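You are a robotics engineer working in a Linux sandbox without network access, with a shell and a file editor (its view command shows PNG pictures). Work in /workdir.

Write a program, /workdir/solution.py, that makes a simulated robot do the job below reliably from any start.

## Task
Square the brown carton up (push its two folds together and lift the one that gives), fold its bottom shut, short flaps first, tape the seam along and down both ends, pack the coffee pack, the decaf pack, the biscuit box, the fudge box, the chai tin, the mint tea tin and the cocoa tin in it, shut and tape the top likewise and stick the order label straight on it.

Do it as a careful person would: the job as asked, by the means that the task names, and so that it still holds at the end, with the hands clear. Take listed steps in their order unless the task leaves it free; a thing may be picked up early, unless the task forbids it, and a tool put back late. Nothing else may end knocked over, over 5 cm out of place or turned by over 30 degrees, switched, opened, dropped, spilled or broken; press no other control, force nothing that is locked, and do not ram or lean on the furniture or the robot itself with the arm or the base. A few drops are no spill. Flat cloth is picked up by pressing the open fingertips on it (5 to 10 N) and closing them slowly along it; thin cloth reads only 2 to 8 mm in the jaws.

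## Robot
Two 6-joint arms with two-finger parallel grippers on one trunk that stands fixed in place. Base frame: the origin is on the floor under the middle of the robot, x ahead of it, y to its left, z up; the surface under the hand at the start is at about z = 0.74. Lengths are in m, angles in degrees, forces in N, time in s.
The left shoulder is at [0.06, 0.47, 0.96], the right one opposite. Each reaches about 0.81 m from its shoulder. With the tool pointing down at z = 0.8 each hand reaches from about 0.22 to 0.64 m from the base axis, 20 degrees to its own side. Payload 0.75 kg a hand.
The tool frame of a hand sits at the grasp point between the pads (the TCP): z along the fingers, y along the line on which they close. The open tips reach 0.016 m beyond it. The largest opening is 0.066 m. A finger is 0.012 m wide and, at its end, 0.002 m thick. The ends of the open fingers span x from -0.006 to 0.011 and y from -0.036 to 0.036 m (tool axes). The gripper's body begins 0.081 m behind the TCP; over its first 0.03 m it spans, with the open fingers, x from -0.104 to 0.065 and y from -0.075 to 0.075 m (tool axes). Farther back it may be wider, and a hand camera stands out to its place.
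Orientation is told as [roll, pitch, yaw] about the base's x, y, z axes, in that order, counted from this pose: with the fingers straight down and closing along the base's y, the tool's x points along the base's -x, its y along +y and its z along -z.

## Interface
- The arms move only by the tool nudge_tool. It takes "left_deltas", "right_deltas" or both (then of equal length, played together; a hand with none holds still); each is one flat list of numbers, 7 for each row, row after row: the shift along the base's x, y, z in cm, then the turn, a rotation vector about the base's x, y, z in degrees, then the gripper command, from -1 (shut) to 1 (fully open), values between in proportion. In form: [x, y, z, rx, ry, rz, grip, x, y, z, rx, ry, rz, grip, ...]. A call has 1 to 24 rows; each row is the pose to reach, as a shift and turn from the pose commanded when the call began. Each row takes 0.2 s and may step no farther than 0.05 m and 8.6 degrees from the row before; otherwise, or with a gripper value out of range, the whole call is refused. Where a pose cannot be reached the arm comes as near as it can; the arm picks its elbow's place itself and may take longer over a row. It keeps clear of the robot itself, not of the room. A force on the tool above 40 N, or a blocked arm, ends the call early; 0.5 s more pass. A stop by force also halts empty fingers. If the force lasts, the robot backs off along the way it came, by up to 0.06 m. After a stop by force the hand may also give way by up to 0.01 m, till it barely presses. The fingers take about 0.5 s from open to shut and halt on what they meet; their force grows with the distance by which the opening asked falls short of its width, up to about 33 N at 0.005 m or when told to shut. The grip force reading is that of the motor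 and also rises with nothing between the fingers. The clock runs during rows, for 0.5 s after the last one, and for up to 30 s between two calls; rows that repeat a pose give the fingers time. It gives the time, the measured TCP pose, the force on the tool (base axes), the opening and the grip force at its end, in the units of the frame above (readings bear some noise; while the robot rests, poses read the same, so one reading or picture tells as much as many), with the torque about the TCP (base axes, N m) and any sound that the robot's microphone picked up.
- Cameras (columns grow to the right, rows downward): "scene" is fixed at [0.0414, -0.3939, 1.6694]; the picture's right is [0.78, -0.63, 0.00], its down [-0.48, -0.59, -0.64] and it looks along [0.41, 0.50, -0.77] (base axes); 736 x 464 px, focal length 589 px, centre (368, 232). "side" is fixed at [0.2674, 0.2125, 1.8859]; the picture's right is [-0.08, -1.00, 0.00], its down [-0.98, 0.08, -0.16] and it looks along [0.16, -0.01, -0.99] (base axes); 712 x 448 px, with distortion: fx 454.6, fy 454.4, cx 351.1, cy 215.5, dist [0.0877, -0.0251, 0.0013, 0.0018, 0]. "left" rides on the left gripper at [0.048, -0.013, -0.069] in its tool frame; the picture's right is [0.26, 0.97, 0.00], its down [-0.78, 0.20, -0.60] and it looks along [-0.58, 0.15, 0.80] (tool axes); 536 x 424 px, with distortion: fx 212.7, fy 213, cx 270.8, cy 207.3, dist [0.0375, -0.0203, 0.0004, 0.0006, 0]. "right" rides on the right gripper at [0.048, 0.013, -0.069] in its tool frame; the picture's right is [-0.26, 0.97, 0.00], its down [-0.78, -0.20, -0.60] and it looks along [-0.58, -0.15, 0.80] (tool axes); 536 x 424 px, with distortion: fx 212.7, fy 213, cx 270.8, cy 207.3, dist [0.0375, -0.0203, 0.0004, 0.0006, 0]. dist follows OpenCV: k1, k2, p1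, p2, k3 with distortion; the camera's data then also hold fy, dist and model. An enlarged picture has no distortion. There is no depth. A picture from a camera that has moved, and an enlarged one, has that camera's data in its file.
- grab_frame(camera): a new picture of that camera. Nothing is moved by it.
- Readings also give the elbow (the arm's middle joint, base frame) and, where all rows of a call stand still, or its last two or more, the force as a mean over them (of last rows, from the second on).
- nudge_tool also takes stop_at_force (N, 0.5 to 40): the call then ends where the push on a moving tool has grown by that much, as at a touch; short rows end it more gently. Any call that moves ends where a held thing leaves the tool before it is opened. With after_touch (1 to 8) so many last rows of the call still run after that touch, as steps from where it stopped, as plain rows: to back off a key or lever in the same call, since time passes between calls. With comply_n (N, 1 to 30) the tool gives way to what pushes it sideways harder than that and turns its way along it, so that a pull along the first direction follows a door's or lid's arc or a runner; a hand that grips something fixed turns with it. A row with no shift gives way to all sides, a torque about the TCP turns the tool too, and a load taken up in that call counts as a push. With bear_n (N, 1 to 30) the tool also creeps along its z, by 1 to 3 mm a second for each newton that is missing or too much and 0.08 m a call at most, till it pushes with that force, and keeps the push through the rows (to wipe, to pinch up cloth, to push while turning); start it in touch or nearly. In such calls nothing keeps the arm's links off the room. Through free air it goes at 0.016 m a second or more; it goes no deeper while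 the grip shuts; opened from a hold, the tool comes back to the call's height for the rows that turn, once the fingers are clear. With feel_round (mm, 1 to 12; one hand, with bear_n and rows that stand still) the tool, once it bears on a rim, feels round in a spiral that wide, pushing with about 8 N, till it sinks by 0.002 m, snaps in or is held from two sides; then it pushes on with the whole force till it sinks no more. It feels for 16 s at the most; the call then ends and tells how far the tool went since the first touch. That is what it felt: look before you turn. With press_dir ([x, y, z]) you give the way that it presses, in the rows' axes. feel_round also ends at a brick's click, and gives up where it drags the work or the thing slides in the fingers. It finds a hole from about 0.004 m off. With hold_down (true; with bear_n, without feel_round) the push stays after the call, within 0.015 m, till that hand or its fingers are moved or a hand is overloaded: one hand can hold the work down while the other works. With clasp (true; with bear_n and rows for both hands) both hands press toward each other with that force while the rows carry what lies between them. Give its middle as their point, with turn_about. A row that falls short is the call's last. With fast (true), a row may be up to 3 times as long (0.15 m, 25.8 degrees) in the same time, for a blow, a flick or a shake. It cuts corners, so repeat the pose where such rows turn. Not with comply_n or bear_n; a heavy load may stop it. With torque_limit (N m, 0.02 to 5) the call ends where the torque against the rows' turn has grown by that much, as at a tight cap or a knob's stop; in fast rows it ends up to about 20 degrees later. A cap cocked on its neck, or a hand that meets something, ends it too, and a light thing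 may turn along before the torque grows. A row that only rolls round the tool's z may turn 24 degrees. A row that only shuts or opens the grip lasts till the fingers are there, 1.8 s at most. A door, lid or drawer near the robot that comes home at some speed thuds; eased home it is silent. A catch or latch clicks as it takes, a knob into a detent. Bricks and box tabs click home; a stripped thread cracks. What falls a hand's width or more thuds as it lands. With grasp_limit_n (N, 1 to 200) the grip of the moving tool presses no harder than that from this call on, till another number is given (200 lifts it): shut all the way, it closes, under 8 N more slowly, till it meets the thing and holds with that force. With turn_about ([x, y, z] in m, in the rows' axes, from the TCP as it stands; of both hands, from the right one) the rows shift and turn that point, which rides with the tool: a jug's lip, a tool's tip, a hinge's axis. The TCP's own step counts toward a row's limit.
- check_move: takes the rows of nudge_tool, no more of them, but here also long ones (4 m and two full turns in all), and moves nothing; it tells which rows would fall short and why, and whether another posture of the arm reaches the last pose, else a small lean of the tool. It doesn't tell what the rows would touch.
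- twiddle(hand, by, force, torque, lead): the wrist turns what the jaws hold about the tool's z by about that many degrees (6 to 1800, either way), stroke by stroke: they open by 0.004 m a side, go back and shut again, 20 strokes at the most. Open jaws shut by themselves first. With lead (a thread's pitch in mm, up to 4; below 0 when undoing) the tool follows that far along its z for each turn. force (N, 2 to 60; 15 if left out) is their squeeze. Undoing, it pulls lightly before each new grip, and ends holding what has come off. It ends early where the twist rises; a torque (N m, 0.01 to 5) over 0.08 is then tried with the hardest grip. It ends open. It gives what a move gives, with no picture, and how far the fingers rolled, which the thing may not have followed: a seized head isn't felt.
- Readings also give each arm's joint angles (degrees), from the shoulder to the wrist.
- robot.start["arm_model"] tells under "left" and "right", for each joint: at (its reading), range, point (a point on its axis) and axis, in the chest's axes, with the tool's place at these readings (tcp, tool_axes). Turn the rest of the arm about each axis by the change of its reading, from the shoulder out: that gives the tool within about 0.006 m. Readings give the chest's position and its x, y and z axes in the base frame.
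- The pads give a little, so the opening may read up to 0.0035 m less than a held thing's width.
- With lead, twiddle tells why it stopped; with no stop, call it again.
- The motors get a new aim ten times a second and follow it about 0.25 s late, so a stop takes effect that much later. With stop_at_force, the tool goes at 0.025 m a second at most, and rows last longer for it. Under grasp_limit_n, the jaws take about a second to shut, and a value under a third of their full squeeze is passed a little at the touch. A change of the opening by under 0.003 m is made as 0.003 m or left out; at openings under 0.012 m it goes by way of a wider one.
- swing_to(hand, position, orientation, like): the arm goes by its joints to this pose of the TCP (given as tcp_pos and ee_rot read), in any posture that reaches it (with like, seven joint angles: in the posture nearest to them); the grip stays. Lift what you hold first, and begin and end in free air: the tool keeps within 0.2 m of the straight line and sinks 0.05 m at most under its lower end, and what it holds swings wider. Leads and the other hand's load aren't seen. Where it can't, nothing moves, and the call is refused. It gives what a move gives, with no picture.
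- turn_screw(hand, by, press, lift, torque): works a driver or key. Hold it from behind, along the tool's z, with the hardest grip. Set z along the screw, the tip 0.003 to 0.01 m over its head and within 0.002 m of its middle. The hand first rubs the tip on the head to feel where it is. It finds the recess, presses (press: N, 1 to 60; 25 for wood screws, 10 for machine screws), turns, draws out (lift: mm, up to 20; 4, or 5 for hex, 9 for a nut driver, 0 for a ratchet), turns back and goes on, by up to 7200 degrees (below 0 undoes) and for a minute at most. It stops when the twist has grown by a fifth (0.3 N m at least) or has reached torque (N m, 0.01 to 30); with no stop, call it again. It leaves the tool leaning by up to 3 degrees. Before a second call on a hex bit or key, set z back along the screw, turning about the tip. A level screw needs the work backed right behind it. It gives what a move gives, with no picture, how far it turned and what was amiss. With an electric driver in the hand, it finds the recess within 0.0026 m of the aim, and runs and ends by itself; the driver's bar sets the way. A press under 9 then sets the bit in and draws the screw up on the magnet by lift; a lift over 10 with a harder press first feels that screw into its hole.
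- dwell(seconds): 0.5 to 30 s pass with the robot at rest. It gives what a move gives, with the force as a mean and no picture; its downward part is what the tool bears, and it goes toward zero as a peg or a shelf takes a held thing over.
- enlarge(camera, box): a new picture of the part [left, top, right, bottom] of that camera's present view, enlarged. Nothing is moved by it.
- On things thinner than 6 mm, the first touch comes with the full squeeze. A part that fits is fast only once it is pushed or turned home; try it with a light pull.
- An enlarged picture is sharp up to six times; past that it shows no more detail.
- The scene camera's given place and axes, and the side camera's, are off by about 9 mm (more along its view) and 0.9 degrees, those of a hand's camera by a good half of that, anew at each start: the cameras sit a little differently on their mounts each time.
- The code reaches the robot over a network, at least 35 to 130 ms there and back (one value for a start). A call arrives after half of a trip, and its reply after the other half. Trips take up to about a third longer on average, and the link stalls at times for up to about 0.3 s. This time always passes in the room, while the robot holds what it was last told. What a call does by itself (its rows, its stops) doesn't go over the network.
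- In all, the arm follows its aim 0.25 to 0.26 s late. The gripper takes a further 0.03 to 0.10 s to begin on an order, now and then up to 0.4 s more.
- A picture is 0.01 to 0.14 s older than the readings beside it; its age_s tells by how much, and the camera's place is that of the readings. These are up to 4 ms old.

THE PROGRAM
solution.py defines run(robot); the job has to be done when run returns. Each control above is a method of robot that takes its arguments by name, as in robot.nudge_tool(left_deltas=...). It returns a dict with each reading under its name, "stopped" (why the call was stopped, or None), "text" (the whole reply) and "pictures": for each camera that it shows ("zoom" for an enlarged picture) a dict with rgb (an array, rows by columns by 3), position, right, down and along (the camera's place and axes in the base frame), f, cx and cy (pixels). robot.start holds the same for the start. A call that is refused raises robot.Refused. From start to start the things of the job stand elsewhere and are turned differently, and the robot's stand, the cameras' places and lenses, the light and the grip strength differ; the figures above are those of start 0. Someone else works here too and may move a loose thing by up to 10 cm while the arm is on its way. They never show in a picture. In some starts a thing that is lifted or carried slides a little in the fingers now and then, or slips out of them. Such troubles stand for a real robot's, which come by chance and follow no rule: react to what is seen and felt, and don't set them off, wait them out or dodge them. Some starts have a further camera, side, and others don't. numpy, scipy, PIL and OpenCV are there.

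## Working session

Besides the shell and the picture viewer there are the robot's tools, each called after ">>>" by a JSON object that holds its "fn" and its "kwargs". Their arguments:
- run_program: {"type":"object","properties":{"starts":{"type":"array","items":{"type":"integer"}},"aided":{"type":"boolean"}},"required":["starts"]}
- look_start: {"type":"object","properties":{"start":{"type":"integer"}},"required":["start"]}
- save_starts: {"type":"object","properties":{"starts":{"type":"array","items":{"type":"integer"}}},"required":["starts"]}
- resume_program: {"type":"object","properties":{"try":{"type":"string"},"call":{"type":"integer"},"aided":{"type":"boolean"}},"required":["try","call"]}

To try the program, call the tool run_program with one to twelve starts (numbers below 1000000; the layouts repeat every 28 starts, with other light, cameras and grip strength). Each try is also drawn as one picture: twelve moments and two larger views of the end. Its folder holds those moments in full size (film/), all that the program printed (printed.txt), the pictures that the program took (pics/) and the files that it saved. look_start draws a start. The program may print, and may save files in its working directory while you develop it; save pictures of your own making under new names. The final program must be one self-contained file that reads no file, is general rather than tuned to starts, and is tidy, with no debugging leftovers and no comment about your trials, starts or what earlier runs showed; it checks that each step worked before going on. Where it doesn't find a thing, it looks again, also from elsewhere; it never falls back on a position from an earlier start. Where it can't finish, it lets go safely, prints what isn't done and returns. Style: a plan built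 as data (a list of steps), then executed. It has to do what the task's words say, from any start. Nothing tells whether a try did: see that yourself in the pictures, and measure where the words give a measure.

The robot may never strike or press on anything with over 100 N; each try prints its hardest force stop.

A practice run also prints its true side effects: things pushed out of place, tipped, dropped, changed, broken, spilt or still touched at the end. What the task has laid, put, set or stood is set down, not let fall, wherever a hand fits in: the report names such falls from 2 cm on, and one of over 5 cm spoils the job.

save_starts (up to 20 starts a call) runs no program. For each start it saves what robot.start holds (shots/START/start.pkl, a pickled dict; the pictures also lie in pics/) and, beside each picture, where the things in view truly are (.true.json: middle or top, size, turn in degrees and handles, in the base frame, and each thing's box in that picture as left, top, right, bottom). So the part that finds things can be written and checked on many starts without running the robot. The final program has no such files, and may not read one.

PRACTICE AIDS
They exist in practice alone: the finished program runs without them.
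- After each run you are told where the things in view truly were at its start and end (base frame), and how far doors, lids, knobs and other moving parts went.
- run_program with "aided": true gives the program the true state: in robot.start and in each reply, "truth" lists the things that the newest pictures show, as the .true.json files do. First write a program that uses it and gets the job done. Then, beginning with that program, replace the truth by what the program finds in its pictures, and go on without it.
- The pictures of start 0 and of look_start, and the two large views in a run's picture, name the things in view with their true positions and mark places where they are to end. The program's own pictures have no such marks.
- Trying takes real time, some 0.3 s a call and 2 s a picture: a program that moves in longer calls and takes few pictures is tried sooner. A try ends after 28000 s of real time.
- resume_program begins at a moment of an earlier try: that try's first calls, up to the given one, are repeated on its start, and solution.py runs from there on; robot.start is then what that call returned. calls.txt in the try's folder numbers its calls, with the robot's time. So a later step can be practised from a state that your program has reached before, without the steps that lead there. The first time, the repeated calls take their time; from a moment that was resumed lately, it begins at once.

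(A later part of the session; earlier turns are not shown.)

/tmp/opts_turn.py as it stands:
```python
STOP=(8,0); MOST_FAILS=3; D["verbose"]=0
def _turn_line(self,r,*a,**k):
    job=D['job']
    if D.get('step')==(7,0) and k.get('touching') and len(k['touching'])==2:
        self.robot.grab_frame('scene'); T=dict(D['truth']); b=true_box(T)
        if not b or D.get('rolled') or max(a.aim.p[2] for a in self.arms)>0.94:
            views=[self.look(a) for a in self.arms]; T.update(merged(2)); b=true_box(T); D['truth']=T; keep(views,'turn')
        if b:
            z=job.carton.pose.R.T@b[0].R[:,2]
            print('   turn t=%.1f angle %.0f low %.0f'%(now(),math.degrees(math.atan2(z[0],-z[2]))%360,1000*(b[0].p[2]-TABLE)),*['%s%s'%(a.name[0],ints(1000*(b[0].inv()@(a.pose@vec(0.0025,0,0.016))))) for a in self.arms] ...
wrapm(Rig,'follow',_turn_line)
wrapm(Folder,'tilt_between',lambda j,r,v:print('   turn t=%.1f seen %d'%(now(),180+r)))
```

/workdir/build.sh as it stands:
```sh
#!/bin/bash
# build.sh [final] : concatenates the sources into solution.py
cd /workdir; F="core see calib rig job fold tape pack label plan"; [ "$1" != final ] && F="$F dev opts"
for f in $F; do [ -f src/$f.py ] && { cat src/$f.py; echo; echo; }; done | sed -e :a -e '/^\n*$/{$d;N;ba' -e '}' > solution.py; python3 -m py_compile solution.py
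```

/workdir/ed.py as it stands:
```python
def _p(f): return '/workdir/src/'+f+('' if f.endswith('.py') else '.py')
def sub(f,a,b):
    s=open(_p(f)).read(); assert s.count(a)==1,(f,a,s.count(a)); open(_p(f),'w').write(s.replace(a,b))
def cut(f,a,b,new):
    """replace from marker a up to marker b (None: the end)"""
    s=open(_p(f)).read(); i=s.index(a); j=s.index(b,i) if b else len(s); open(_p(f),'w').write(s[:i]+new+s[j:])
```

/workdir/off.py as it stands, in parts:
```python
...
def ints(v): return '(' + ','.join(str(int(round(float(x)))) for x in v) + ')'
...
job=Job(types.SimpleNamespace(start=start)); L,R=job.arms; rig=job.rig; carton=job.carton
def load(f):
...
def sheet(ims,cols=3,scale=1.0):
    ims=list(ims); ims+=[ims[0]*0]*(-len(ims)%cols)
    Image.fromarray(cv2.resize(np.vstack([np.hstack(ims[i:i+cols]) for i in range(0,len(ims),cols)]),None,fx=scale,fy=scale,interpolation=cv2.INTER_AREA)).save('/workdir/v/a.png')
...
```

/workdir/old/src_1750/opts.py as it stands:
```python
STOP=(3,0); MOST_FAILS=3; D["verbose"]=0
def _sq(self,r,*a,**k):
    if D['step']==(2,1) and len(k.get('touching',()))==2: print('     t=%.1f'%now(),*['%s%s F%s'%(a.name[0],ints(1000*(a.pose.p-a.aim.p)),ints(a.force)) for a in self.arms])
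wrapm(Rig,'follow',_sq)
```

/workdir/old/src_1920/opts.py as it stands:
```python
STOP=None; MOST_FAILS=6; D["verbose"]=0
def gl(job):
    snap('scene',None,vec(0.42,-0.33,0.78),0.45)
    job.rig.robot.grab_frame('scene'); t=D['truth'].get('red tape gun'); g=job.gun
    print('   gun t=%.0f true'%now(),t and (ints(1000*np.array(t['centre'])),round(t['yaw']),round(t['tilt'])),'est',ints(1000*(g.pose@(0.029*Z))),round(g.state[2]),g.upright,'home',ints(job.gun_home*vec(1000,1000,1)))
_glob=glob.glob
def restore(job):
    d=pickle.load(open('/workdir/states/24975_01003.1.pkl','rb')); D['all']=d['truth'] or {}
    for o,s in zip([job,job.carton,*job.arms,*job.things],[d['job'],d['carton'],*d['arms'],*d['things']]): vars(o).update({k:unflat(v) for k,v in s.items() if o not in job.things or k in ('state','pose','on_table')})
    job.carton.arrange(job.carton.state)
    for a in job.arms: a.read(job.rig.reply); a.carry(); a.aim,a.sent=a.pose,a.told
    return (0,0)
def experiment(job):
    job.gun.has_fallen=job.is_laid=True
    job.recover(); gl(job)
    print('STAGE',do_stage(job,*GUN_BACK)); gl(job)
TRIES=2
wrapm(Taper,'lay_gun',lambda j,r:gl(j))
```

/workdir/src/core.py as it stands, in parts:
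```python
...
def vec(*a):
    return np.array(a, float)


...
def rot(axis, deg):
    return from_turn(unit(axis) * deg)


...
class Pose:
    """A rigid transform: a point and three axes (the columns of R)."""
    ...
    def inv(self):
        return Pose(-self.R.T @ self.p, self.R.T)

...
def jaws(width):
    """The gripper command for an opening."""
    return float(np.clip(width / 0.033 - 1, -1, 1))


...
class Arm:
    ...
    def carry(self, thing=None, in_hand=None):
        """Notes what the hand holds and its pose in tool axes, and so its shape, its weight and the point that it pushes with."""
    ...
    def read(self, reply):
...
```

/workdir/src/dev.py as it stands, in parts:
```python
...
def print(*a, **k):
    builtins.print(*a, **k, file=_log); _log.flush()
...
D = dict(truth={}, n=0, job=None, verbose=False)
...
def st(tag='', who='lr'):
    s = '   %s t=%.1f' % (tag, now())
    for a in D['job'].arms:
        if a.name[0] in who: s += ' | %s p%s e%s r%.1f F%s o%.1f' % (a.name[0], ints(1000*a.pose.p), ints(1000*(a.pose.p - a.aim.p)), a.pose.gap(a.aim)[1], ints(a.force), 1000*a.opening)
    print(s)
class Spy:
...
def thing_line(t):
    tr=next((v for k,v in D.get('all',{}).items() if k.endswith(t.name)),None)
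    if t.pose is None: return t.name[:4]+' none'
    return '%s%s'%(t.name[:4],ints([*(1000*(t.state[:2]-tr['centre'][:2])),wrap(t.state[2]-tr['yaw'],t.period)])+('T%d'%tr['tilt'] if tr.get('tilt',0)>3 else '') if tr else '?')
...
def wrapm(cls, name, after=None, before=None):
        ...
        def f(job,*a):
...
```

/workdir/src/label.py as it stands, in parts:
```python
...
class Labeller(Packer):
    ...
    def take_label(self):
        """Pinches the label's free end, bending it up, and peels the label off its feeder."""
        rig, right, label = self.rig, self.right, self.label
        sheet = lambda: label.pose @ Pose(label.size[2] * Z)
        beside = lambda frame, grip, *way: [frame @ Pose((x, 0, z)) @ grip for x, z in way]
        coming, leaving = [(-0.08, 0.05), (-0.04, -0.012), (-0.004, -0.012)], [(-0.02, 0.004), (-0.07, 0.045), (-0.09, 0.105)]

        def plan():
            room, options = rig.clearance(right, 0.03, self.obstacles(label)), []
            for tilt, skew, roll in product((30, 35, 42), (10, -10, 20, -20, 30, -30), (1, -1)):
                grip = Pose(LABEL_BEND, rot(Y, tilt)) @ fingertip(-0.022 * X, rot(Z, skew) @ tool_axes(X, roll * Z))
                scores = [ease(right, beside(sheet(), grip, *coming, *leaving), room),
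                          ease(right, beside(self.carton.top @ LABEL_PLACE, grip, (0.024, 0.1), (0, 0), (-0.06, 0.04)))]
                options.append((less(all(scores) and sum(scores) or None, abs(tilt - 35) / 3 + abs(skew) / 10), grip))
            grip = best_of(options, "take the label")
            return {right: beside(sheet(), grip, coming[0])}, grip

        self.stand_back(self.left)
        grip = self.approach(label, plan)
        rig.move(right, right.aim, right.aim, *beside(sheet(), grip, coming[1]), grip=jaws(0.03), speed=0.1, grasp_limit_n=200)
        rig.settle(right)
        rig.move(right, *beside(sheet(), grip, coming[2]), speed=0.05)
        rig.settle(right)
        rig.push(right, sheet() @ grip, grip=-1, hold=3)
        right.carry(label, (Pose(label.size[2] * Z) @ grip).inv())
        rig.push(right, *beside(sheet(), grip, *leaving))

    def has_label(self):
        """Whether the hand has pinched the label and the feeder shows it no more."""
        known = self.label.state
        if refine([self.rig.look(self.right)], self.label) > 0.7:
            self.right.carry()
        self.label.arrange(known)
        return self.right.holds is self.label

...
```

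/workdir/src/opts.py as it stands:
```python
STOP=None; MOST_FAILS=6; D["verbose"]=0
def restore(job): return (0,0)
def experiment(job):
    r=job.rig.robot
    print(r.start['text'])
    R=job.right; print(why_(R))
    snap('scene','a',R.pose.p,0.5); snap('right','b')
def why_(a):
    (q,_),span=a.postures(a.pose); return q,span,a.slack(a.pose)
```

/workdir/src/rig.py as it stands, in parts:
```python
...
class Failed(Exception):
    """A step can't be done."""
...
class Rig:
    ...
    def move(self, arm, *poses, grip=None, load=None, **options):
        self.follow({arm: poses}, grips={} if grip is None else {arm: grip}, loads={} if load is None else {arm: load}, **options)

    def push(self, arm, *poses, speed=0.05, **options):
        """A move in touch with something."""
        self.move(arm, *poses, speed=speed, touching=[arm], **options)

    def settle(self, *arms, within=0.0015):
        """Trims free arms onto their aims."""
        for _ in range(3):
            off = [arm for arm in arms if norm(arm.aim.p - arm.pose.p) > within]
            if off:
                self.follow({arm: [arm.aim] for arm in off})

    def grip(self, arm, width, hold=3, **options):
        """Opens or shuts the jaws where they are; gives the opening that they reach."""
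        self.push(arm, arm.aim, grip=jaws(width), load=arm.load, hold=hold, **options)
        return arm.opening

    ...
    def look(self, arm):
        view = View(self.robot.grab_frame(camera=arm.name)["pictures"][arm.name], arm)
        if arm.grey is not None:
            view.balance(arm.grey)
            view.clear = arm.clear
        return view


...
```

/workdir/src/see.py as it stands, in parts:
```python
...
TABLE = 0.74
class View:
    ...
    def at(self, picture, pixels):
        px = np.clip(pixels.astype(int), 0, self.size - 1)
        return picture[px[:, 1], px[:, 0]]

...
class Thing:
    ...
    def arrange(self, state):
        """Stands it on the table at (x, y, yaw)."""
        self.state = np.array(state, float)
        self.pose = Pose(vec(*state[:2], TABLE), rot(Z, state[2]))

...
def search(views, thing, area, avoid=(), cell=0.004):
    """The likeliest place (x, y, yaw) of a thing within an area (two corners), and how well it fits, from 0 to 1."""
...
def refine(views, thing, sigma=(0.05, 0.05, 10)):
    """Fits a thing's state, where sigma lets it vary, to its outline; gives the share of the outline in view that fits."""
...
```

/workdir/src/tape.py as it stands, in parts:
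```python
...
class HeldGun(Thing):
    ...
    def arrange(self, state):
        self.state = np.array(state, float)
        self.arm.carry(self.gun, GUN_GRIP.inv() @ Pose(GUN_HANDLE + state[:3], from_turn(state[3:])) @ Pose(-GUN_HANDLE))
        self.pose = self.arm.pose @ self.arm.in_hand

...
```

View /workdir/v/a.png

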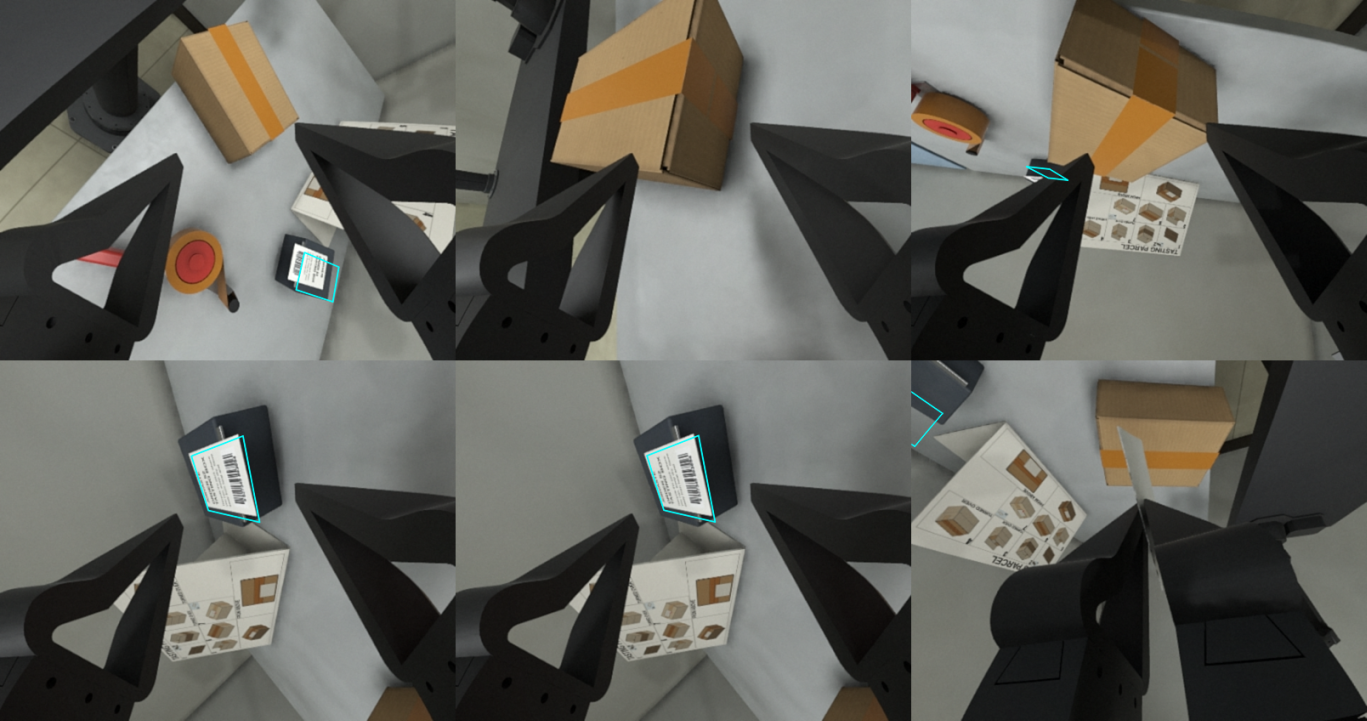

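```bash
cd /workdir; cat > /tmp/e.py <<'E'
from ed import *
sub('see','''        """Stands it on the table at (x, y, yaw)."""
        self.state = np.array(state, float)
        self.pose = Pose(vec(*state[:2], TABLE), rot(Z, state[2]))''','''        """Stands it on the table at (x, y, yaw), or as much higher as a fourth number says."""
        self.state = np.array(state, float)
        self.pose = Pose(vec(*state[:2], TABLE + sum(state[3:])), rot(Z, state[2]))''')
E
./py /tmp/e.py; cat > t31.py <<'E'
from off import *
import re
l=job.label
for r in sorted(glob.glob('runs/1[6-9]*')):
    if not os.path.exists(r+'/log.txt'): continue
    log=open(r+'/log.txt').read(); m=re.search(r'take_label +t=(\d+)',log); m2=re.search(r'lay_label +t=(\d+)',log); m3=re.search(r'labelled \w+ label at(\S+)',log)
    if not (m and m2): continue
    fs=[f for f in sorted(glob.glob(r+'/v*_confirm.pkl')) if int(m[1])<int(f.split('/v')[-1][:4])<int(m2[1])]
    if not fs: continue
    V,d=load(fs[-1]); tr=d['truth']['order label']; a=l.pose; 
    q0=refine(V,l); a=l.pose
    l.arrange(np.r_[l.state,0]); q=refine(V,l,(0.03,0.03,6,0.02)); b=l.pose
    print(r[5:],'eye',ints(1000*(a.inv()@V[0].pose.p)),'fixed err',ints(1000*(a.inv()@vec(*tr['centre'][:2],TABLE))*-1),'q%.2f'%q0,'free-fixed',ints(1000*(a.inv()@b.p)),'q%.2f'%q,'placed',m3 and m3[1])
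    l.arrange(l.state[:3])
E
./py t31.py
```

```text
179_start35 eye (-178,-63,185) fixed err (14,9,0) q0.85 free-fixed (-7,-1,3) q0.85 placed (-11,-57,1)
179_start36 eye (-193,-34,196) fixed err (-4,-1,0) q0.84 free-fixed (0,0,0) q0.84 placed (4,-44,1)
179_start37 eye (-175,34,209) fixed err (7,6,0) q0.84 free-fixed (-3,0,2) q0.84 placed (-2,-50,1)
179_start39 eye (-189,-11,198) fixed err (-2,-4,0) q0.84 free-fixed (-2,0,1) q0.84 placed (2,-40,1)
179_start40 eye (-199,-25,181) fixed err (3,-4,0) q0.86 free-fixed (-3,0,1) q0.85 placed (-1,-43,1)
179_start41 eye (-196,-35,187) fixed err (0,-2,0) q0.85 free-fixed (-3,0,2) q0.84 placed (2,-42,1)
184_start18 eye (-178,32,211) fixed err (-8,-5,0) q0.84 free-fixed (-1,0,1) q0.84 placed (7,-36,1)
184_start42 eye (-199,-34,196) fixed err (2,-1,0) q0.85 free-fixed (-2,0,1) q0.84 placed (-2,-47,1)
184_start43 eye (-199,-35,195) fixed err (8,-4,0) q0.86 free-fixed (-6,0,3) q0.85 placed (-10,-44,1)
184_start44 eye (-200,-35,191) fixed err (5,3,0) q0.85 free-fixed (-4,0,2) q0.84 placed (-5,-48,1)
184_start45 eye (-202,-29,193) fixed err (10,0,0) q0.85 free-fixed (-6,-1,3) q0.84 placed (-8,-47,1)
184_start46 eye (-173,25,201) fixed err (-11,-5,0) q0.84 free-fixed (0,0,0) q0.84 placed (5,-38,1)
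194_start57 eye (-176,33,215) fixed err (1,3,0) q0.84 free-fixed (-2,0,1) q0.84 placed (-3,-48,1)
194_start58 eye (-196,-25,174) fixed err (0,-1,0) q0.86 free-fixed (-2,0,1) q0.85 placed (3,-45,1)
194_start59 eye (-202,-24,182) fixed err (7,1,0) q0.86 free-fixed (-7,0,3) q0.85 placed (-3,-47,1)
194_start63 eye (-184,-56,170) fixed err (16,7,0) q0.69 free-fixed (-9,-1,3) q0.85 placed (-17,-52,1)
194_start65 eye (-177,31,204) fixed err (6,4,0) q0.84 free-fixed (-3,0,1) q0.85 placed (-6,-50,1)
194_start70 eye (-200,-38,199) fixed err (4,0,0) q0.85 free-fixed (-3,0,2) q0.84 placed (-3,-47,1)
```

```bash
cd /workdir; for r in runs/179_* runs/184_* runs/194_* runs/198_*; do echo -n "$(basename $r) $(grep -o -m1 'tape([^ ]* orde([^ ]*' $r/log.txt) | $(grep 'confirm.*orde' $r/log.txt | grep -o 'orde.*' | tr '\n' ' ')"; echo; done; cat src/calib.py
```

```text
179_start35 tape(9,5,1) orde(12,5,-90) | orde(15,2,89) orde(16,1,89) 
179_start36 tape(-1,-2,1) orde(-2,-3,-90) | orde(-4,-2,-89) 
179_start37 tape(4,5,1) orde(5,7,-89) | orde(6,7,-89) 
179_start39 tape(-1,-4,0) orde(0,-5,-90) | orde(-2,-4,-90) 
179_start40 tape(-1,-2,0) orde(3,-5,89) | orde(1,-5,90) 
179_start41 tape(-4,0,0) orde(-3,-1,90) | orde(0,-2,89) 
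184_start18 tape(-8,-4,0) orde(-6,-8,89) | orde(-6,-8,89) 
184_start42 tape(2,-1,1) orde(1,-2,90) | orde(2,-1,90) 
184_start43 tape(3,-1,0) orde(6,-3,90) | orde(8,-4,89) 
184_start44 tape(2,3,1) orde(2,3,-89) | orde(5,3,-90) 
184_start45 tape(5,1,1) orde(6,0,90) | orde(11,0,90) orde(10,0,89) 
184_start46 tape(-10,-4,0) orde(-8,-9,89) | orde(-9,-9,89) 
194_start57 tape(0,3,0) orde(-1,2,-90) | orde(0,3,-90) 
194_start58 tape(-1,1,1) orde(-2,0,90) | orde(0,-1,90) 
194_start59 tape(0,2,1) orde(3,1,90) | orde(7,1,90) 
194_start63 tape(9,5,1) orde(13,4,-90) | orde(17,0,-90) orde(17,0,-90) 
194_start65 tape(4,5,1) orde(5,5,-89) | orde(5,5,-89) 
194_start70 tape(2,0,1) orde(2,-1,90) | orde(4,0,89) 
198_start21 tape(-4,-3,0) orde(-4,-6,90) | 
198_start47 tape(3,-1,1) orde(1,-1,90) | 
198_start48 tape(12,7,1) orde(14,9,90) | 
198_start49 tape(-5,-3,0) orde(-5,-5,90) | 
198_start50 tape(-6,-3,0) orde(-4,-6,90) | 
198_start51 tape(7,3,1) orde(9,3,-90) | 
198_start60 tape(7,-1,1) orde(7,0,90) | 
198_start77 tape(-5,-3,0) orde(-4,-5,90) | 
# ---------------------------------------------------------------- calibration

BENCH = ((0.2, -0.7), (0.8, 0.8))  # the part of the table that the arms can work on
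FINGERTIPS = np.array([[0.0085, -0.0328, 0.016], [0.0085, 0.0328, 0.016]])
ARM_SIGMA = np.r_[np.full(6, 3.0), np.full(3, 0.005), np.full(3, 0.4)]


def around(at, radius):
    return (at[0] - radius, at[1] - radius), (at[0] + radius, at[1] + radius)


def study_hand(arm, views):
    """Learns a hand camera's colour balance and where it sees the open fingers."""
    arm.grey = np.median(np.vstack([view.grey() for view in views]), 0)
    bright = np.sort([view.rgb.max(2) for view in views], 0)[-2] / arm.grey.mean()
    dark = cv2.resize(np.float32(bright), None, fx=4, fy=4, interpolation=cv2.INTER_CUBIC) < 0.65
    outlines = sorted(cv2.findContours(np.uint8(dark), cv2.RETR_EXTERNAL, cv2.CHAIN_APPROX_NONE)[0], key=len)[-2:]
    outlines = sorted(((c[:, 0] + 0.5) / 4 for c in outlines), key=lambda c: c[:, 0].mean())
    arm.tips = views[0].sights([c[np.argmax(c @ vec(0.55 * inward + 0.25 * arm.side, -1))] for c, inward in zip(outlines, (1, -1))])
    arm.clear = cv2.dilate(np.uint8(cv2.GaussianBlur(bright, (3, 3), 0) < 0.55), np.ones((3, 3))) == 0
    for view in views:
        view.balance(arm.grey)
        view.clear = arm.clear


def tip_misses(view):
    seen = (view.arm.lens @ view.in_hand).inv() @ FINGERTIPS
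    return view.K[0, 0] * (seen[:, :2] / seen[:, 2:] - view.arm.tips[:, :2] / view.arm.tips[:, 2:]).ravel()


def adjust(arms, views, things, misses, soft, tips=0.7):
    """Fits both arms' joint offsets, their cameras' seats and the things' places to what was seen."""
    own = [next(view for view in views if view.arm is arm) for arm in arms]

    def all_misses(x):
        for arm, numbers in zip(arms, x[:24].reshape(2, 12)):
            arm.offsets, arm.lens = numbers[:6], Pose(numbers[6:9], from_turn(numbers[9:]))
        for view in views:
            view.place()
        for thing, place in zip(things, x[24:].reshape(-1, 3)):
            thing.arrange(place)
        return np.concatenate([misses()] + [tip_misses(view) * soft / tips for view in own] * 4)

    x = np.concatenate([np.r_[arm.offsets, arm.lens.p, turn_of(arm.lens.R)] for arm in arms] + [thing.state for thing in things])
    sigma = np.r_[ARM_SIGMA, ARM_SIGMA, np.tile([0.05, 0.05, 10], len(things))]
    solve(all_misses, x, sigma, soft, likely=np.r_[np.zeros(24), x[24:]])


def keep_clear_of(things):
    """Circles on the table that the things fill."""
    return [(thing.pose @ vec(*foot), max(size[:2]) / 2 + 0.06) for thing in things for _, size, foot in thing.blocks]


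def spot(views, thing, avoid):
    """Where most single views find a thing, with each view's own finding; nothing if none does."""
    finds = [(view, *search([view], thing, BENCH, avoid, 0.008)) for view in views]
    finds = [find for find in finds if find[2] > 0.45]
    if not finds:
        return []
    near = lambda find: [other for other in finds if norm(other[1][:2] - find[1][:2]) < 0.08]
    finds = near(max(finds, key=lambda find: sum(fit - 0.4 for _, _, fit in near(find)) + find[2]))
    thing.arrange(max(finds, key=lambda find: find[2])[1])
    return finds


def calibrate(arms, views, gun, carton, items):
    """Finds the things and the arms' errors together; a thing that isn't found is left without a pose."""
    sightings = {gun: spot(views, gun, [])}
    taken = keep_clear_of([gun] if gun.pose else [])
    sightings.update({thing: spot(views, thing, taken) for thing in [carton] + items if thing.blocks[0][0] is not BLACK})
    middle = lambda thing: vec(0, 0, thing.blocks[0][2][2] + thing.blocks[0][1][2] / 2)
    marks = [(view, thing, view.project(vec(*place[:2], TABLE) + middle(thing))[0])
             for thing, finds in sightings.items() for view, place, _ in finds]
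    things = [thing for thing, finds in sightings.items() if finds]
    for soft in (10, 3):
        adjust(arms, views, things, lambda: np.concatenate([v.project(t.pose @ middle(t))[0] - px for v, t, px in marks]), soft)
    for thing in things:
        thing.arrange(search(views, thing, around(thing.state, 0.04))[0])
    for reach, soft in ((9, 3.0), (5, 1.2), (3, 0.6)):
        traces = [(view, thing, trace(view, thing, reach)[0]) for view in views for thing in things]
        traces = [t for t in traces if len(t[2]) > 2]
        adjust(arms, views, things, lambda: np.concatenate([off_edge(*t) for t in traces]), soft)
    for thing in things:
        if refine(views, thing) < 0.5:
            thing.state = thing.pose = None
```

```bash
cd /workdir; cat > /tmp/e.py <<'E'
from ed import *
sub('label','''        sheet = lambda: label.pose @ Pose(label.size[2] * Z)
''','''        sheet = lambda short=0.0: label.pose @ Pose((-short, 0, label.size[2]))
''')
cut('label','''        rig.move(right, right.aim, right.aim, *beside(sheet()''','    def has_label','''        self.size_up_label()
        rig.move(right, right.aim, right.aim, *beside(sheet(), grip, coming[1]), grip=jaws(0.03), speed=0.1, grasp_limit_n=200)
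        rig.settle(right)
        for short in (0, 0.01, 0.02):
            rig.move(right, *beside(sheet(short), grip, coming[2]), speed=0.05)
            rig.settle(right)
            rig.push(right, sheet(short) @ grip, grip=-1, hold=3)
            if right.opening < 0.003:
                right.carry(label, (Pose(label.size[2] * Z) @ grip).inv())
                return rig.push(right, *beside(sheet(short), grip, *leaving))
            rig.grip(right, 0.03)
        raise Failed("the fingers catch the label's feeder")

    def size_up_label(self):
        """Fits the label's height too to a close look, since at that slant a small error in the hand's height puts it far off."""
        label, known = self.label, self.label.state
        label.arrange(np.r_[known, 0])
        if refine([self.rig.look(self.right)], label, (0.03, 0.03, 6, 0.02)) < 0.7:
            label.arrange(known)
        label.state = label.state[:3]

''')
E
./py /tmp/e.py; sed -n 15,62p src/label.py; cat src/pack.py
```

```text
    def take_label(self):
        """Pinches the label's free end, bending it up, and peels the label off its feeder."""
        rig, right, label = self.rig, self.right, self.label
        sheet = lambda short=0.0: label.pose @ Pose((-short, 0, label.size[2]))
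        beside = lambda frame, grip, *way: [frame @ Pose((x, 0, z)) @ grip for x, z in way]
        coming, leaving = [(-0.08, 0.05), (-0.04, -0.012), (-0.004, -0.012)], [(-0.02, 0.004), (-0.07, 0.045), (-0.09, 0.105)]

        def plan():
            room, options = rig.clearance(right, 0.03, self.obstacles(label)), []
            for tilt, skew, roll in product((30, 35, 42), (10, -10, 20, -20, 30, -30), (1, -1)):
                grip = Pose(LABEL_BEND, rot(Y, tilt)) @ fingertip(-0.022 * X, rot(Z, skew) @ tool_axes(X, roll * Z))
                scores = [ease(right, beside(sheet(), grip, *coming, *leaving), room),
                          ease(right, beside(self.carton.top @ LABEL_PLACE, grip, (0.024, 0.1), (0, 0), (-0.06, 0.04)))]
                options.append((less(all(scores) and sum(scores) or None, abs(tilt - 35) / 3 + abs(skew) / 10), grip))
            grip = best_of(options, "take the label")
            return {right: beside(sheet(), grip, coming[0])}, grip

        self.stand_back(self.left)
        grip = self.approach(label, plan)
        self.size_up_label()
        rig.move(right, right.aim, right.aim, *beside(sheet(), grip, coming[1]), grip=jaws(0.03), speed=0.1, grasp_limit_n=200)
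        rig.settle(right)
        for short in (0, 0.01, 0.02):
            rig.move(right, *beside(sheet(short), grip, coming[2]), speed=0.05)
            rig.settle(right)
            rig.push(right, sheet(short) @ grip, grip=-1, hold=3)
            if right.opening < 0.003:
                right.carry(label, (Pose(label.size[2] * Z) @ grip).inv())
                return rig.push(right, *beside(sheet(short), grip, *leaving))
            rig.grip(right, 0.03)
        raise Failed("the fingers catch the label's feeder")

    def size_up_label(self):
        """Fits the label's height too to a close look, since at that slant a small error in the hand's height puts it far off."""
        label, known = self.label, self.label.state
        label.arrange(np.r_[known, 0])
        if refine([self.rig.look(self.right)], label, (0.03, 0.03, 6, 0.02)) < 0.7:
            label.arrange(known)
        label.state = label.state[:3]

    def has_label(self):
        """Whether the hand has pinched the label and the feeder shows it no more."""
        known = self.label.state
        if refine([self.rig.look(self.right)], self.label) > 0.7:
            self.right.carry()
        self.label.arrange(known)
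        return self.right.holds is self.label
# ---------------------------------------------------------------- the job: packing

PACKING_YAW, FLOOR, WORK_RADIUS = -55, -0.0965, 0.165
SLOTS = {"coffee pack": (-0.055, 0.058), "decaf pack": (0.055, 0.058), "biscuit box": (-0.045, -0.058), "fudge box": (0.06, -0.058),
         "chai tin": (0.063, -0.003), "mint tea tin": (0.005, -0.003), "cocoa tin": (-0.06, -0.003)}


def way_down(pose):
    """The poses by which a hand comes to a good."""
    return [pose.back(0.08).shifted(0.025 * Z), pose.back(0.022).shifted(0.015 * Z), pose]


def pushed_round(item, end, side, angle):
    """A good's pose once a push on a long side, near an end, has turned it so far."""
    pivot = -end * X * (0.27 * norm(item.size[:2])) ** 2 / (item.size[0] / 2 - 0.011)
    return item.pose.turned(Z, -end * side * angle, item.pose @ pivot)


def way_round(item, end, side, angle, axes):
    """The poses by which shut fingers with these axes push a good round."""
    def hand(share, off=0.0, up=0.0):
        pose = pushed_round(item, end, side, angle * share)
        off += 0.006 + max(0.0, 0.014 * side * pose.R[:, 1] @ axes[:, 2] / -axes[2, 2])
        return fingertip(pose @ (item.size * vec(end / 2, side / 2, 1) + vec(-0.011 * end, side * off, up - 0.014)), axes)
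    return [hand(0, 0.01, 0.03).back(0.06), hand(0, 0.01, 0.025), hand(0, 0.01), *map(hand, np.linspace(0, 1, 5)), hand(1, 0.008, 0.02).back(0.05)]


def way_along(item, shift, axes):
    """The poses by which shut fingers with these axes draw a good along by its top."""
    hand = lambda share, up=0.0: fingertip(item.pose @ (Z * (item.size[2] + 0.002 + up)) + share * shift, axes)
    return [hand(0, 0.03).back(0.05), hand(0, 0.03), hand(0, 0.012), *map(hand, (0, 0, 0.5, 1)), hand(1, 0.03).back(0.03)]


def way_in(arm, top, item, grasp):
    """The best way of a good from above the carton into its slot, with its score; goods along a wall go in tilted."""
    (x, y), options = SLOTS[item.name], []
    row = round(y / 0.06)
    for yaw, tilt, dx in product((0, 180), (20, 24, 26, 28) if row else (0,), (0, -0.008, 0.008)):
        slot = Pose((x + dx, y, FLOOR + 0.003), rot(Z, yaw)).turned(X, row * tilt, vec(0, y - row * item.size[1] / 2, FLOOR + 0.003))
        hull = slot @ grasp @ HAND_HULL
        gaps = (vec(LENGTH, WIDTH) / 2 - np.abs(hull[:, :2])).min(1) + 0.005 * (HAND_HULL[:, 2] < -0.1)  # what comes later only brushes the flaps aside
        fit = gaps[hull[:, 2] < FLAP + 0.012].min()
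        if fit > 0.005:
            low = top @ slot @ grasp
            above = [low.shifted(0.22 * Z).turned(np.cross(low.p - arm.shoulder, Z), turn) for turn in (0, 10, 20, 30)]
            way = [next((pose for pose in above if arm.slack(pose) > 5), above[-1]), low.shifted(0.11 * Z), low]
            options.append((less(ease(arm, way, enough=6), abs(dx) / 0.01 - dx * np.sign(x) / 0.02 + tilt / 15 - min(fit, 0.014) / 0.0015), way))
    return max((option for option in options if option[0] is not None), key=lambda option: option[0], default=None)


def packing_carton():
    """The carton as it is to stand for packing."""
    carton = Carton()
    carton.lying = False
    carton.arrange(np.r_[SPOT, PACKING_YAW, 90, np.full(4, 90), np.zeros(4)])
    return carton


class Packer(Taper):
    """Moves the goods."""

    def picks(self, item, blocks, pose=None):
        """The free ways to take a good by its long sides: (score, (arm, the good's turn that the grasp is told in, grasp))."""
        spare = 0.4 * (item.size[0] - item.size[1])
        for arm in self.arms:
            room = self.rig.clearance(arm, 0.064, blocks)
            for along, tilt, yaw in product({0.0, -spare, spare}, (0, -12, 12, -24, 24, -33, 33, -41, 41, -48, 48), range(0, 360, item.period)):
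                turn, grasp = Pose(R=rot(Z, yaw)), fingertip(vec(along, 0, item.size[2] - 0.018), tool_axes(lean(tilt, 0), Y))
                way = way_down((pose or item.pose) @ turn @ grasp)
                score = ease(arm, way[::-1]) and room(way[0]) > 0.01 and ease(arm, way[:0:-1], room, 8)
                if score:
                    yield score - abs(along) / 0.01 - 2 * (tilt / 30) ** 2, (arm, turn, grasp)

    def nudges(self, item, blocks):
        """The free ways to draw or turn a good on the table, best so that it can then be gripped: (score, (arm, way, force, its pose then))."""
        arm = min(self.arms, key=lambda arm: norm(item.pose.p - arm.shoulder))
        room, out = self.rig.clearance(arm, 0, blocks), math.degrees(math.atan2(*(item.pose.p - arm.shoulder)[1::-1]))
        shifts = [-length * heading(out + aside) for length, aside in product((0.05, 0.09, 0.13), (0, 30, -30, 55, -55))]
        moves = [(item.pose.shifted(shift), partial(way_along, item, shift), 2 * unit(shift) - 4 * Z, norm(shift) / 0.05) for shift in shifts]
        moves += [(pushed_round(item, *manner), partial(way_round, item, *manner), np.zeros(3), 3 + manner[2] / 30)
                  for manner in product((1, -1), (1, -1), (25, 40, 55, 70))]
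        for pose, way_for, force, cost in moves:
            gap = gap_to(blocks[1:], np.vstack([item.pose.toward(pose, share) @ item.balls[:, :3] for share in (0.5, 0.75, 1)]))
            then = sorted(score for score, _ in self.picks(item, blocks, pose)) if gap > 0.03 else []
            gain = then[-1] + min(len(then), 12) / 2 if then else -60 * norm(pose.p - arm.shoulder)
            for tilt, roll in product((15, 25, 33, 41), (1, -1)) if then or (gap > 0.03 and force.any()) else []:
                way = way_for(tool_axes(lean(tilt, out), roll * heading(out + 90)))
                score = ease(arm, way) and ease(arm, way, room, 6)
                if score:
                    yield score + gain + min(gap, 0.06) / 0.005 - tilt / 8 - cost, (arm, way, force, pose)

    def plan_packing(self, item, carton):
        """The best pick that takes a good straight into a carton, if there is one."""
        best = (-np.inf, None)
        for score, (arm, turn, grasp) in sorted(self.picks(item, self.obstacles(item, self.carton) + carton.bulk()), key=lambda pick: -pick[0]):
            way = score + 16 > best[0] and way_in(arm, carton.top, item, grasp)
            if way and score + way[0] > best[0]:
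                best = (score + way[0], (arm, turn, grasp))
        return best[1]

    def lift(self, item, choose):
        """Takes a good up by the pick that `choose` gives; gives the arm that has it."""
        rig = self.rig

        def plan():
            arm, turn, grasp = pick = choose()
            self.stand_back(rig.other(arm))
            return {arm: way_down(item.pose @ turn @ grasp)[:2]}, pick

        arm, turn, grasp = self.approach(item, plan)
        way = way_down(item.pose @ turn @ grasp)
        rig.move(arm, way[1], way[2], speed=0.08)
        if not -0.008 < rig.grip(arm, 0, hold=9, grasp_limit_n=12) - item.size[1] < 0.007:
            raise Failed("the %s isn't between the fingers" % item.name)
        item.on_table = False
        arm.carry(item, grasp.inv())
        rig.push(arm, way[1], way[0], speed=0.1)
        return arm

    def nudge(self, item):
        """Draws or turns a good with a fingertip to where it can be gripped."""
        rig = self.rig

        def plan():
            arm, way, force, pose = best_of(self.nudges(item, self.obstacles(item)), "reach the " + item.name)
            self.stand_back(rig.other(arm))
            return {arm: way[:2]}, (arm, [item.pose.inv() @ hand for hand in way], force, pose)

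        arm, way, force, pose = self.approach(item, plan)
        way = [item.pose @ hand for hand in way]
        rig.grip(arm, 0, grasp_limit_n=200)
        rig.move(arm, way[1], way[2], speed=0.06)
        rig.push(arm, *way[3:], load=[force * Z] + [force] * (len(way) - 5) + [np.zeros(3)], speed=0.04)
        item.arrange(place_of(pose))
        self.find(item)

    def spare_place(self, arm, busy):
        """The hand's way to a free place, outside some circles, from where the good that it holds can be packed."""
        item, carton, blocks = arm.holds, self.carton, self.obstacles()[1:]
        room, came_from = self.rig.clearance(arm, 0.066, blocks), item.state
        busy = busy + [(SPOT, WORK_RADIUS + 0.06)] + [(carton.state[:2] + (0, y), 0.13) for y in (-0.3, 0.17) if carton.lying]
        spots = [vec(x, y, TABLE) for x in np.arange(0.29, 0.63, 0.025) for y in np.arange(-0.45, 0.56, 0.025)
                 if all(norm(at - (x, y)) > radius for at, radius in busy)]
        cost = lambda spot: (norm(spot[:2] - came_from[:2]) - 5 * min(gap_to(blocks, [spot]), 0.09)
                             + 3 * max(0.55, min(norm((spot - other.shoulder)[:2]) for other in self.arms)))
        for spot in sorted(spots, key=cost)[:80]:
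            for yaw in range(0, 360, 30):
                item.arrange([*spot[:2], yaw])
                way = way_down(item.pose @ arm.in_hand.inv())
                free = gap_to(blocks, item.pose @ item.balls[:, :3]) > 0.045 and ease(arm, way[::-1])
                if free and (ease(arm, way, room) or 0) > 7 and self.plan_packing(item, packing_carton()):
                    return way
        raise Failed("there is no place for the " + item.name)

    def put_aside(self, arm, *busy):
        way = self.spare_place(arm, list(busy))
        self.rig.travel({arm: way[:2]})
        self.rig.settle(arm)
        self.set_down(arm, way[2], 0.066)
        self.rig.move(arm, way[1], way[0], speed=0.12)

    def can_move(self, item, blocks):
        return any(self.picks(item, blocks)) or any(self.nudges(item, blocks))

    def fetch(self, item):
        """Brings a good to where it is out of the way and easier to pack from, or else the neighbour that hems it in."""
        busy = []
        if not self.can_move(item, self.obstacles(item)):
            busy.append((item.state[:2], 0.25))
            near = sorted((other for other in self.goods.values() if other is not item and other.on_table and other.gap(item.state) < 0.2
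                           and self.can_move(other, self.obstacles(other))), key=lambda other: other.gap(item.state))
            item = next((other for other in near if self.can_move(item, self.obstacles(item, other))), (near + [item])[0])
        if any(self.picks(item, self.obstacles(item))):
            self.put_aside(self.lift(item, lambda: best_of(self.picks(item, self.obstacles(item)), "take the " + item.name)), *busy)
        else:
            self.nudge(item)

    def in_the_way(self):
        """The goods that lie where the carton is to be worked on, or that no hand could get at once it stands there."""
        blocks = ROOM + packing_carton().bulk()
        return [item for item in self.goods.values() if item.gap(SPOT) < WORK_RADIUS or not self.can_move(item, blocks)]

    def make_room(self):
        for item in self.in_the_way():
            for _ in range(3):
                if item in self.in_the_way():
                    self.fetch(item)

    def has_room(self):
        return not self.in_the_way()

    def lower(self, arm, above, low):
        """Lowers a good into the carton in short steps, and a little aside if it or the hand meets something; gives where to let go."""
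        x, y = np.round(np.array(SLOTS[arm.holds.name]) / 0.06)
        for aside in ((0, 0, 0), (-x, -y or 1, 0), (-x, -2 * y or -1, 0)):
            shift = 0.006 * self.carton.top.R @ aside
            self.rig.move(arm, above.shifted(shift), speed=0.12)
            self.rig.settle(arm)
            for height in (0.08, 0.06, 0.04, 0.02):
                self.rig.move(arm, low.shifted(shift + height * Z), speed=0.1)
                if arm.pose.p[2] - arm.aim.p[2] > 0.007:
                    self.rig.push(arm, arm.aim)
                if arm.pose.p[2] - arm.aim.p[2] > 0.007:
                    break
            else:
                return low.shifted(shift)
        if arm.pose.p[2] - low.p[2] > 0.04:
            raise Failed("the %s doesn't go down into the carton" % arm.holds.name)
        return arm.aim

    def pack(self, name):
        rig, item, carton = self.rig, self.goods[name], self.carton

        def choose():
            for _ in range(4):
                pick = self.plan_packing(item, carton)
                if pick:
                    return pick
                self.fetch(item)
            raise Failed("there is no way to pack the " + name)

        arm = self.lift(item, choose)
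        way = way_in(arm, carton.top, item, arm.in_hand.inv())[1]
        rig.travel({arm: way[:1]})
        if not self.confirm(carton, [rig.look(rig.other(arm))]):
            raise Failed("the carton has moved")
        low = self.lower(arm, *way[1:])
        upright = (low @ arm.in_hand).R[:, 2]
        self.set_down(arm, low, 0.066 if upright[2] < 0.99 else item.size[1] + 0.008)
        item.on_table = False
        rig.push(arm, low.shifted(0.022 * upright), way[1], way[0], speed=0.12)

    def sees_inside(self, item):
        """Looks down into the carton for a good."""
        floor = self.carton.top @ Pose(FLOOR * Z)
        for arm in self.arms:
            for x, y, z in ((0, 0.01, 0.34), (-0.05, 0.04, 0.33), (0.03, 0.07, 0.33)):
                pose = self.rig.vantage(arm, floor.p, [floor.p + vec(x, y * arm.side, z)])
                if pose:
                    self.rig.travel({arm: [pose, pose]}, grip=1)
                    views = [self.rig.look(arm)]
                    for area in (around(floor @ (*SLOTS[item.name], 0), 0.02), around(floor.p, 0.11)):
                        place, fit = search(views, item, area)
                        if fit > 0.4 and np.all(np.abs(floor.inv() @ vec(*place[:2], TABLE))[:2] < (LENGTH / 2 - 0.01, WIDTH / 2 - 0.01)):
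                            return True
            self.stand_back(arm)
        return False

    def is_packed(self, name):
        """Looks for a good where it was left, in the carton or on the table, and if it isn't seen there, in the other place."""
        item = self.goods[name]
        here, there = (self.seek, self.sees_inside) if item.on_table else (self.sees_inside, self.seek)
        if not here(item) and there(item):
            item.on_table = not item.on_table
        return not item.on_table
```

```bash
cd /workdir; cp /tmp/opts_turn.py src/opts.py; sed -i 's/^STOP=(8,0); MOST_FAILS=3/STOP=None; MOST_FAILS=6/' src/opts.py; cat >> src/opts.py <<'E'
wrapm(Labeller,'size_up_label',lambda j,r:print('   sized q%.2f'%D['q'],thing_line(j.label),'z%.0f'%(1000*(j.label.pose.p[2]-TABLE))))
wrapm(Labeller,'take_label',lambda j,r:st('took label','r'))
E
cat src/opts.py; ./build.sh; cp -r src old/src_2150
```

```text
STOP=None; MOST_FAILS=6; D["verbose"]=0
def _turn_line(self,r,*a,**k):
    job=D['job']
    if D.get('step')==(7,0) and k.get('touching') and len(k['touching'])==2:
        self.robot.grab_frame('scene'); T=dict(D['truth']); b=true_box(T)
        if not b or D.get('rolled') or max(a.aim.p[2] for a in self.arms)>0.94:
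            views=[self.look(a) for a in self.arms]; T.update(merged(2)); b=true_box(T); D['truth']=T; keep(views,'turn')
        if b:
            z=job.carton.pose.R.T@b[0].R[:,2]
            print('   turn t=%.1f angle %.0f low %.0f'%(now(),math.degrees(math.atan2(z[0],-z[2]))%360,1000*(b[0].p[2]-TABLE)),*['%s%s'%(a.name[0],ints(1000*(b[0].inv()@(a.pose@vec(0.0025,0,0.016))))) for a in self.arms])
wrapm(Rig,'follow',_turn_line)
wrapm(Folder,'tilt_between',lambda j,r,v:print('   turn t=%.1f seen %d'%(now(),180+r)))
wrapm(Labeller,'size_up_label',lambda j,r:print('   sized q%.2f'%D['q'],thing_line(j.label),'z%.0f'%(1000*(j.label.pose.p[2]-TABLE))))
wrapm(Labeller,'take_label',lambda j,r:st('took label','r'))
```

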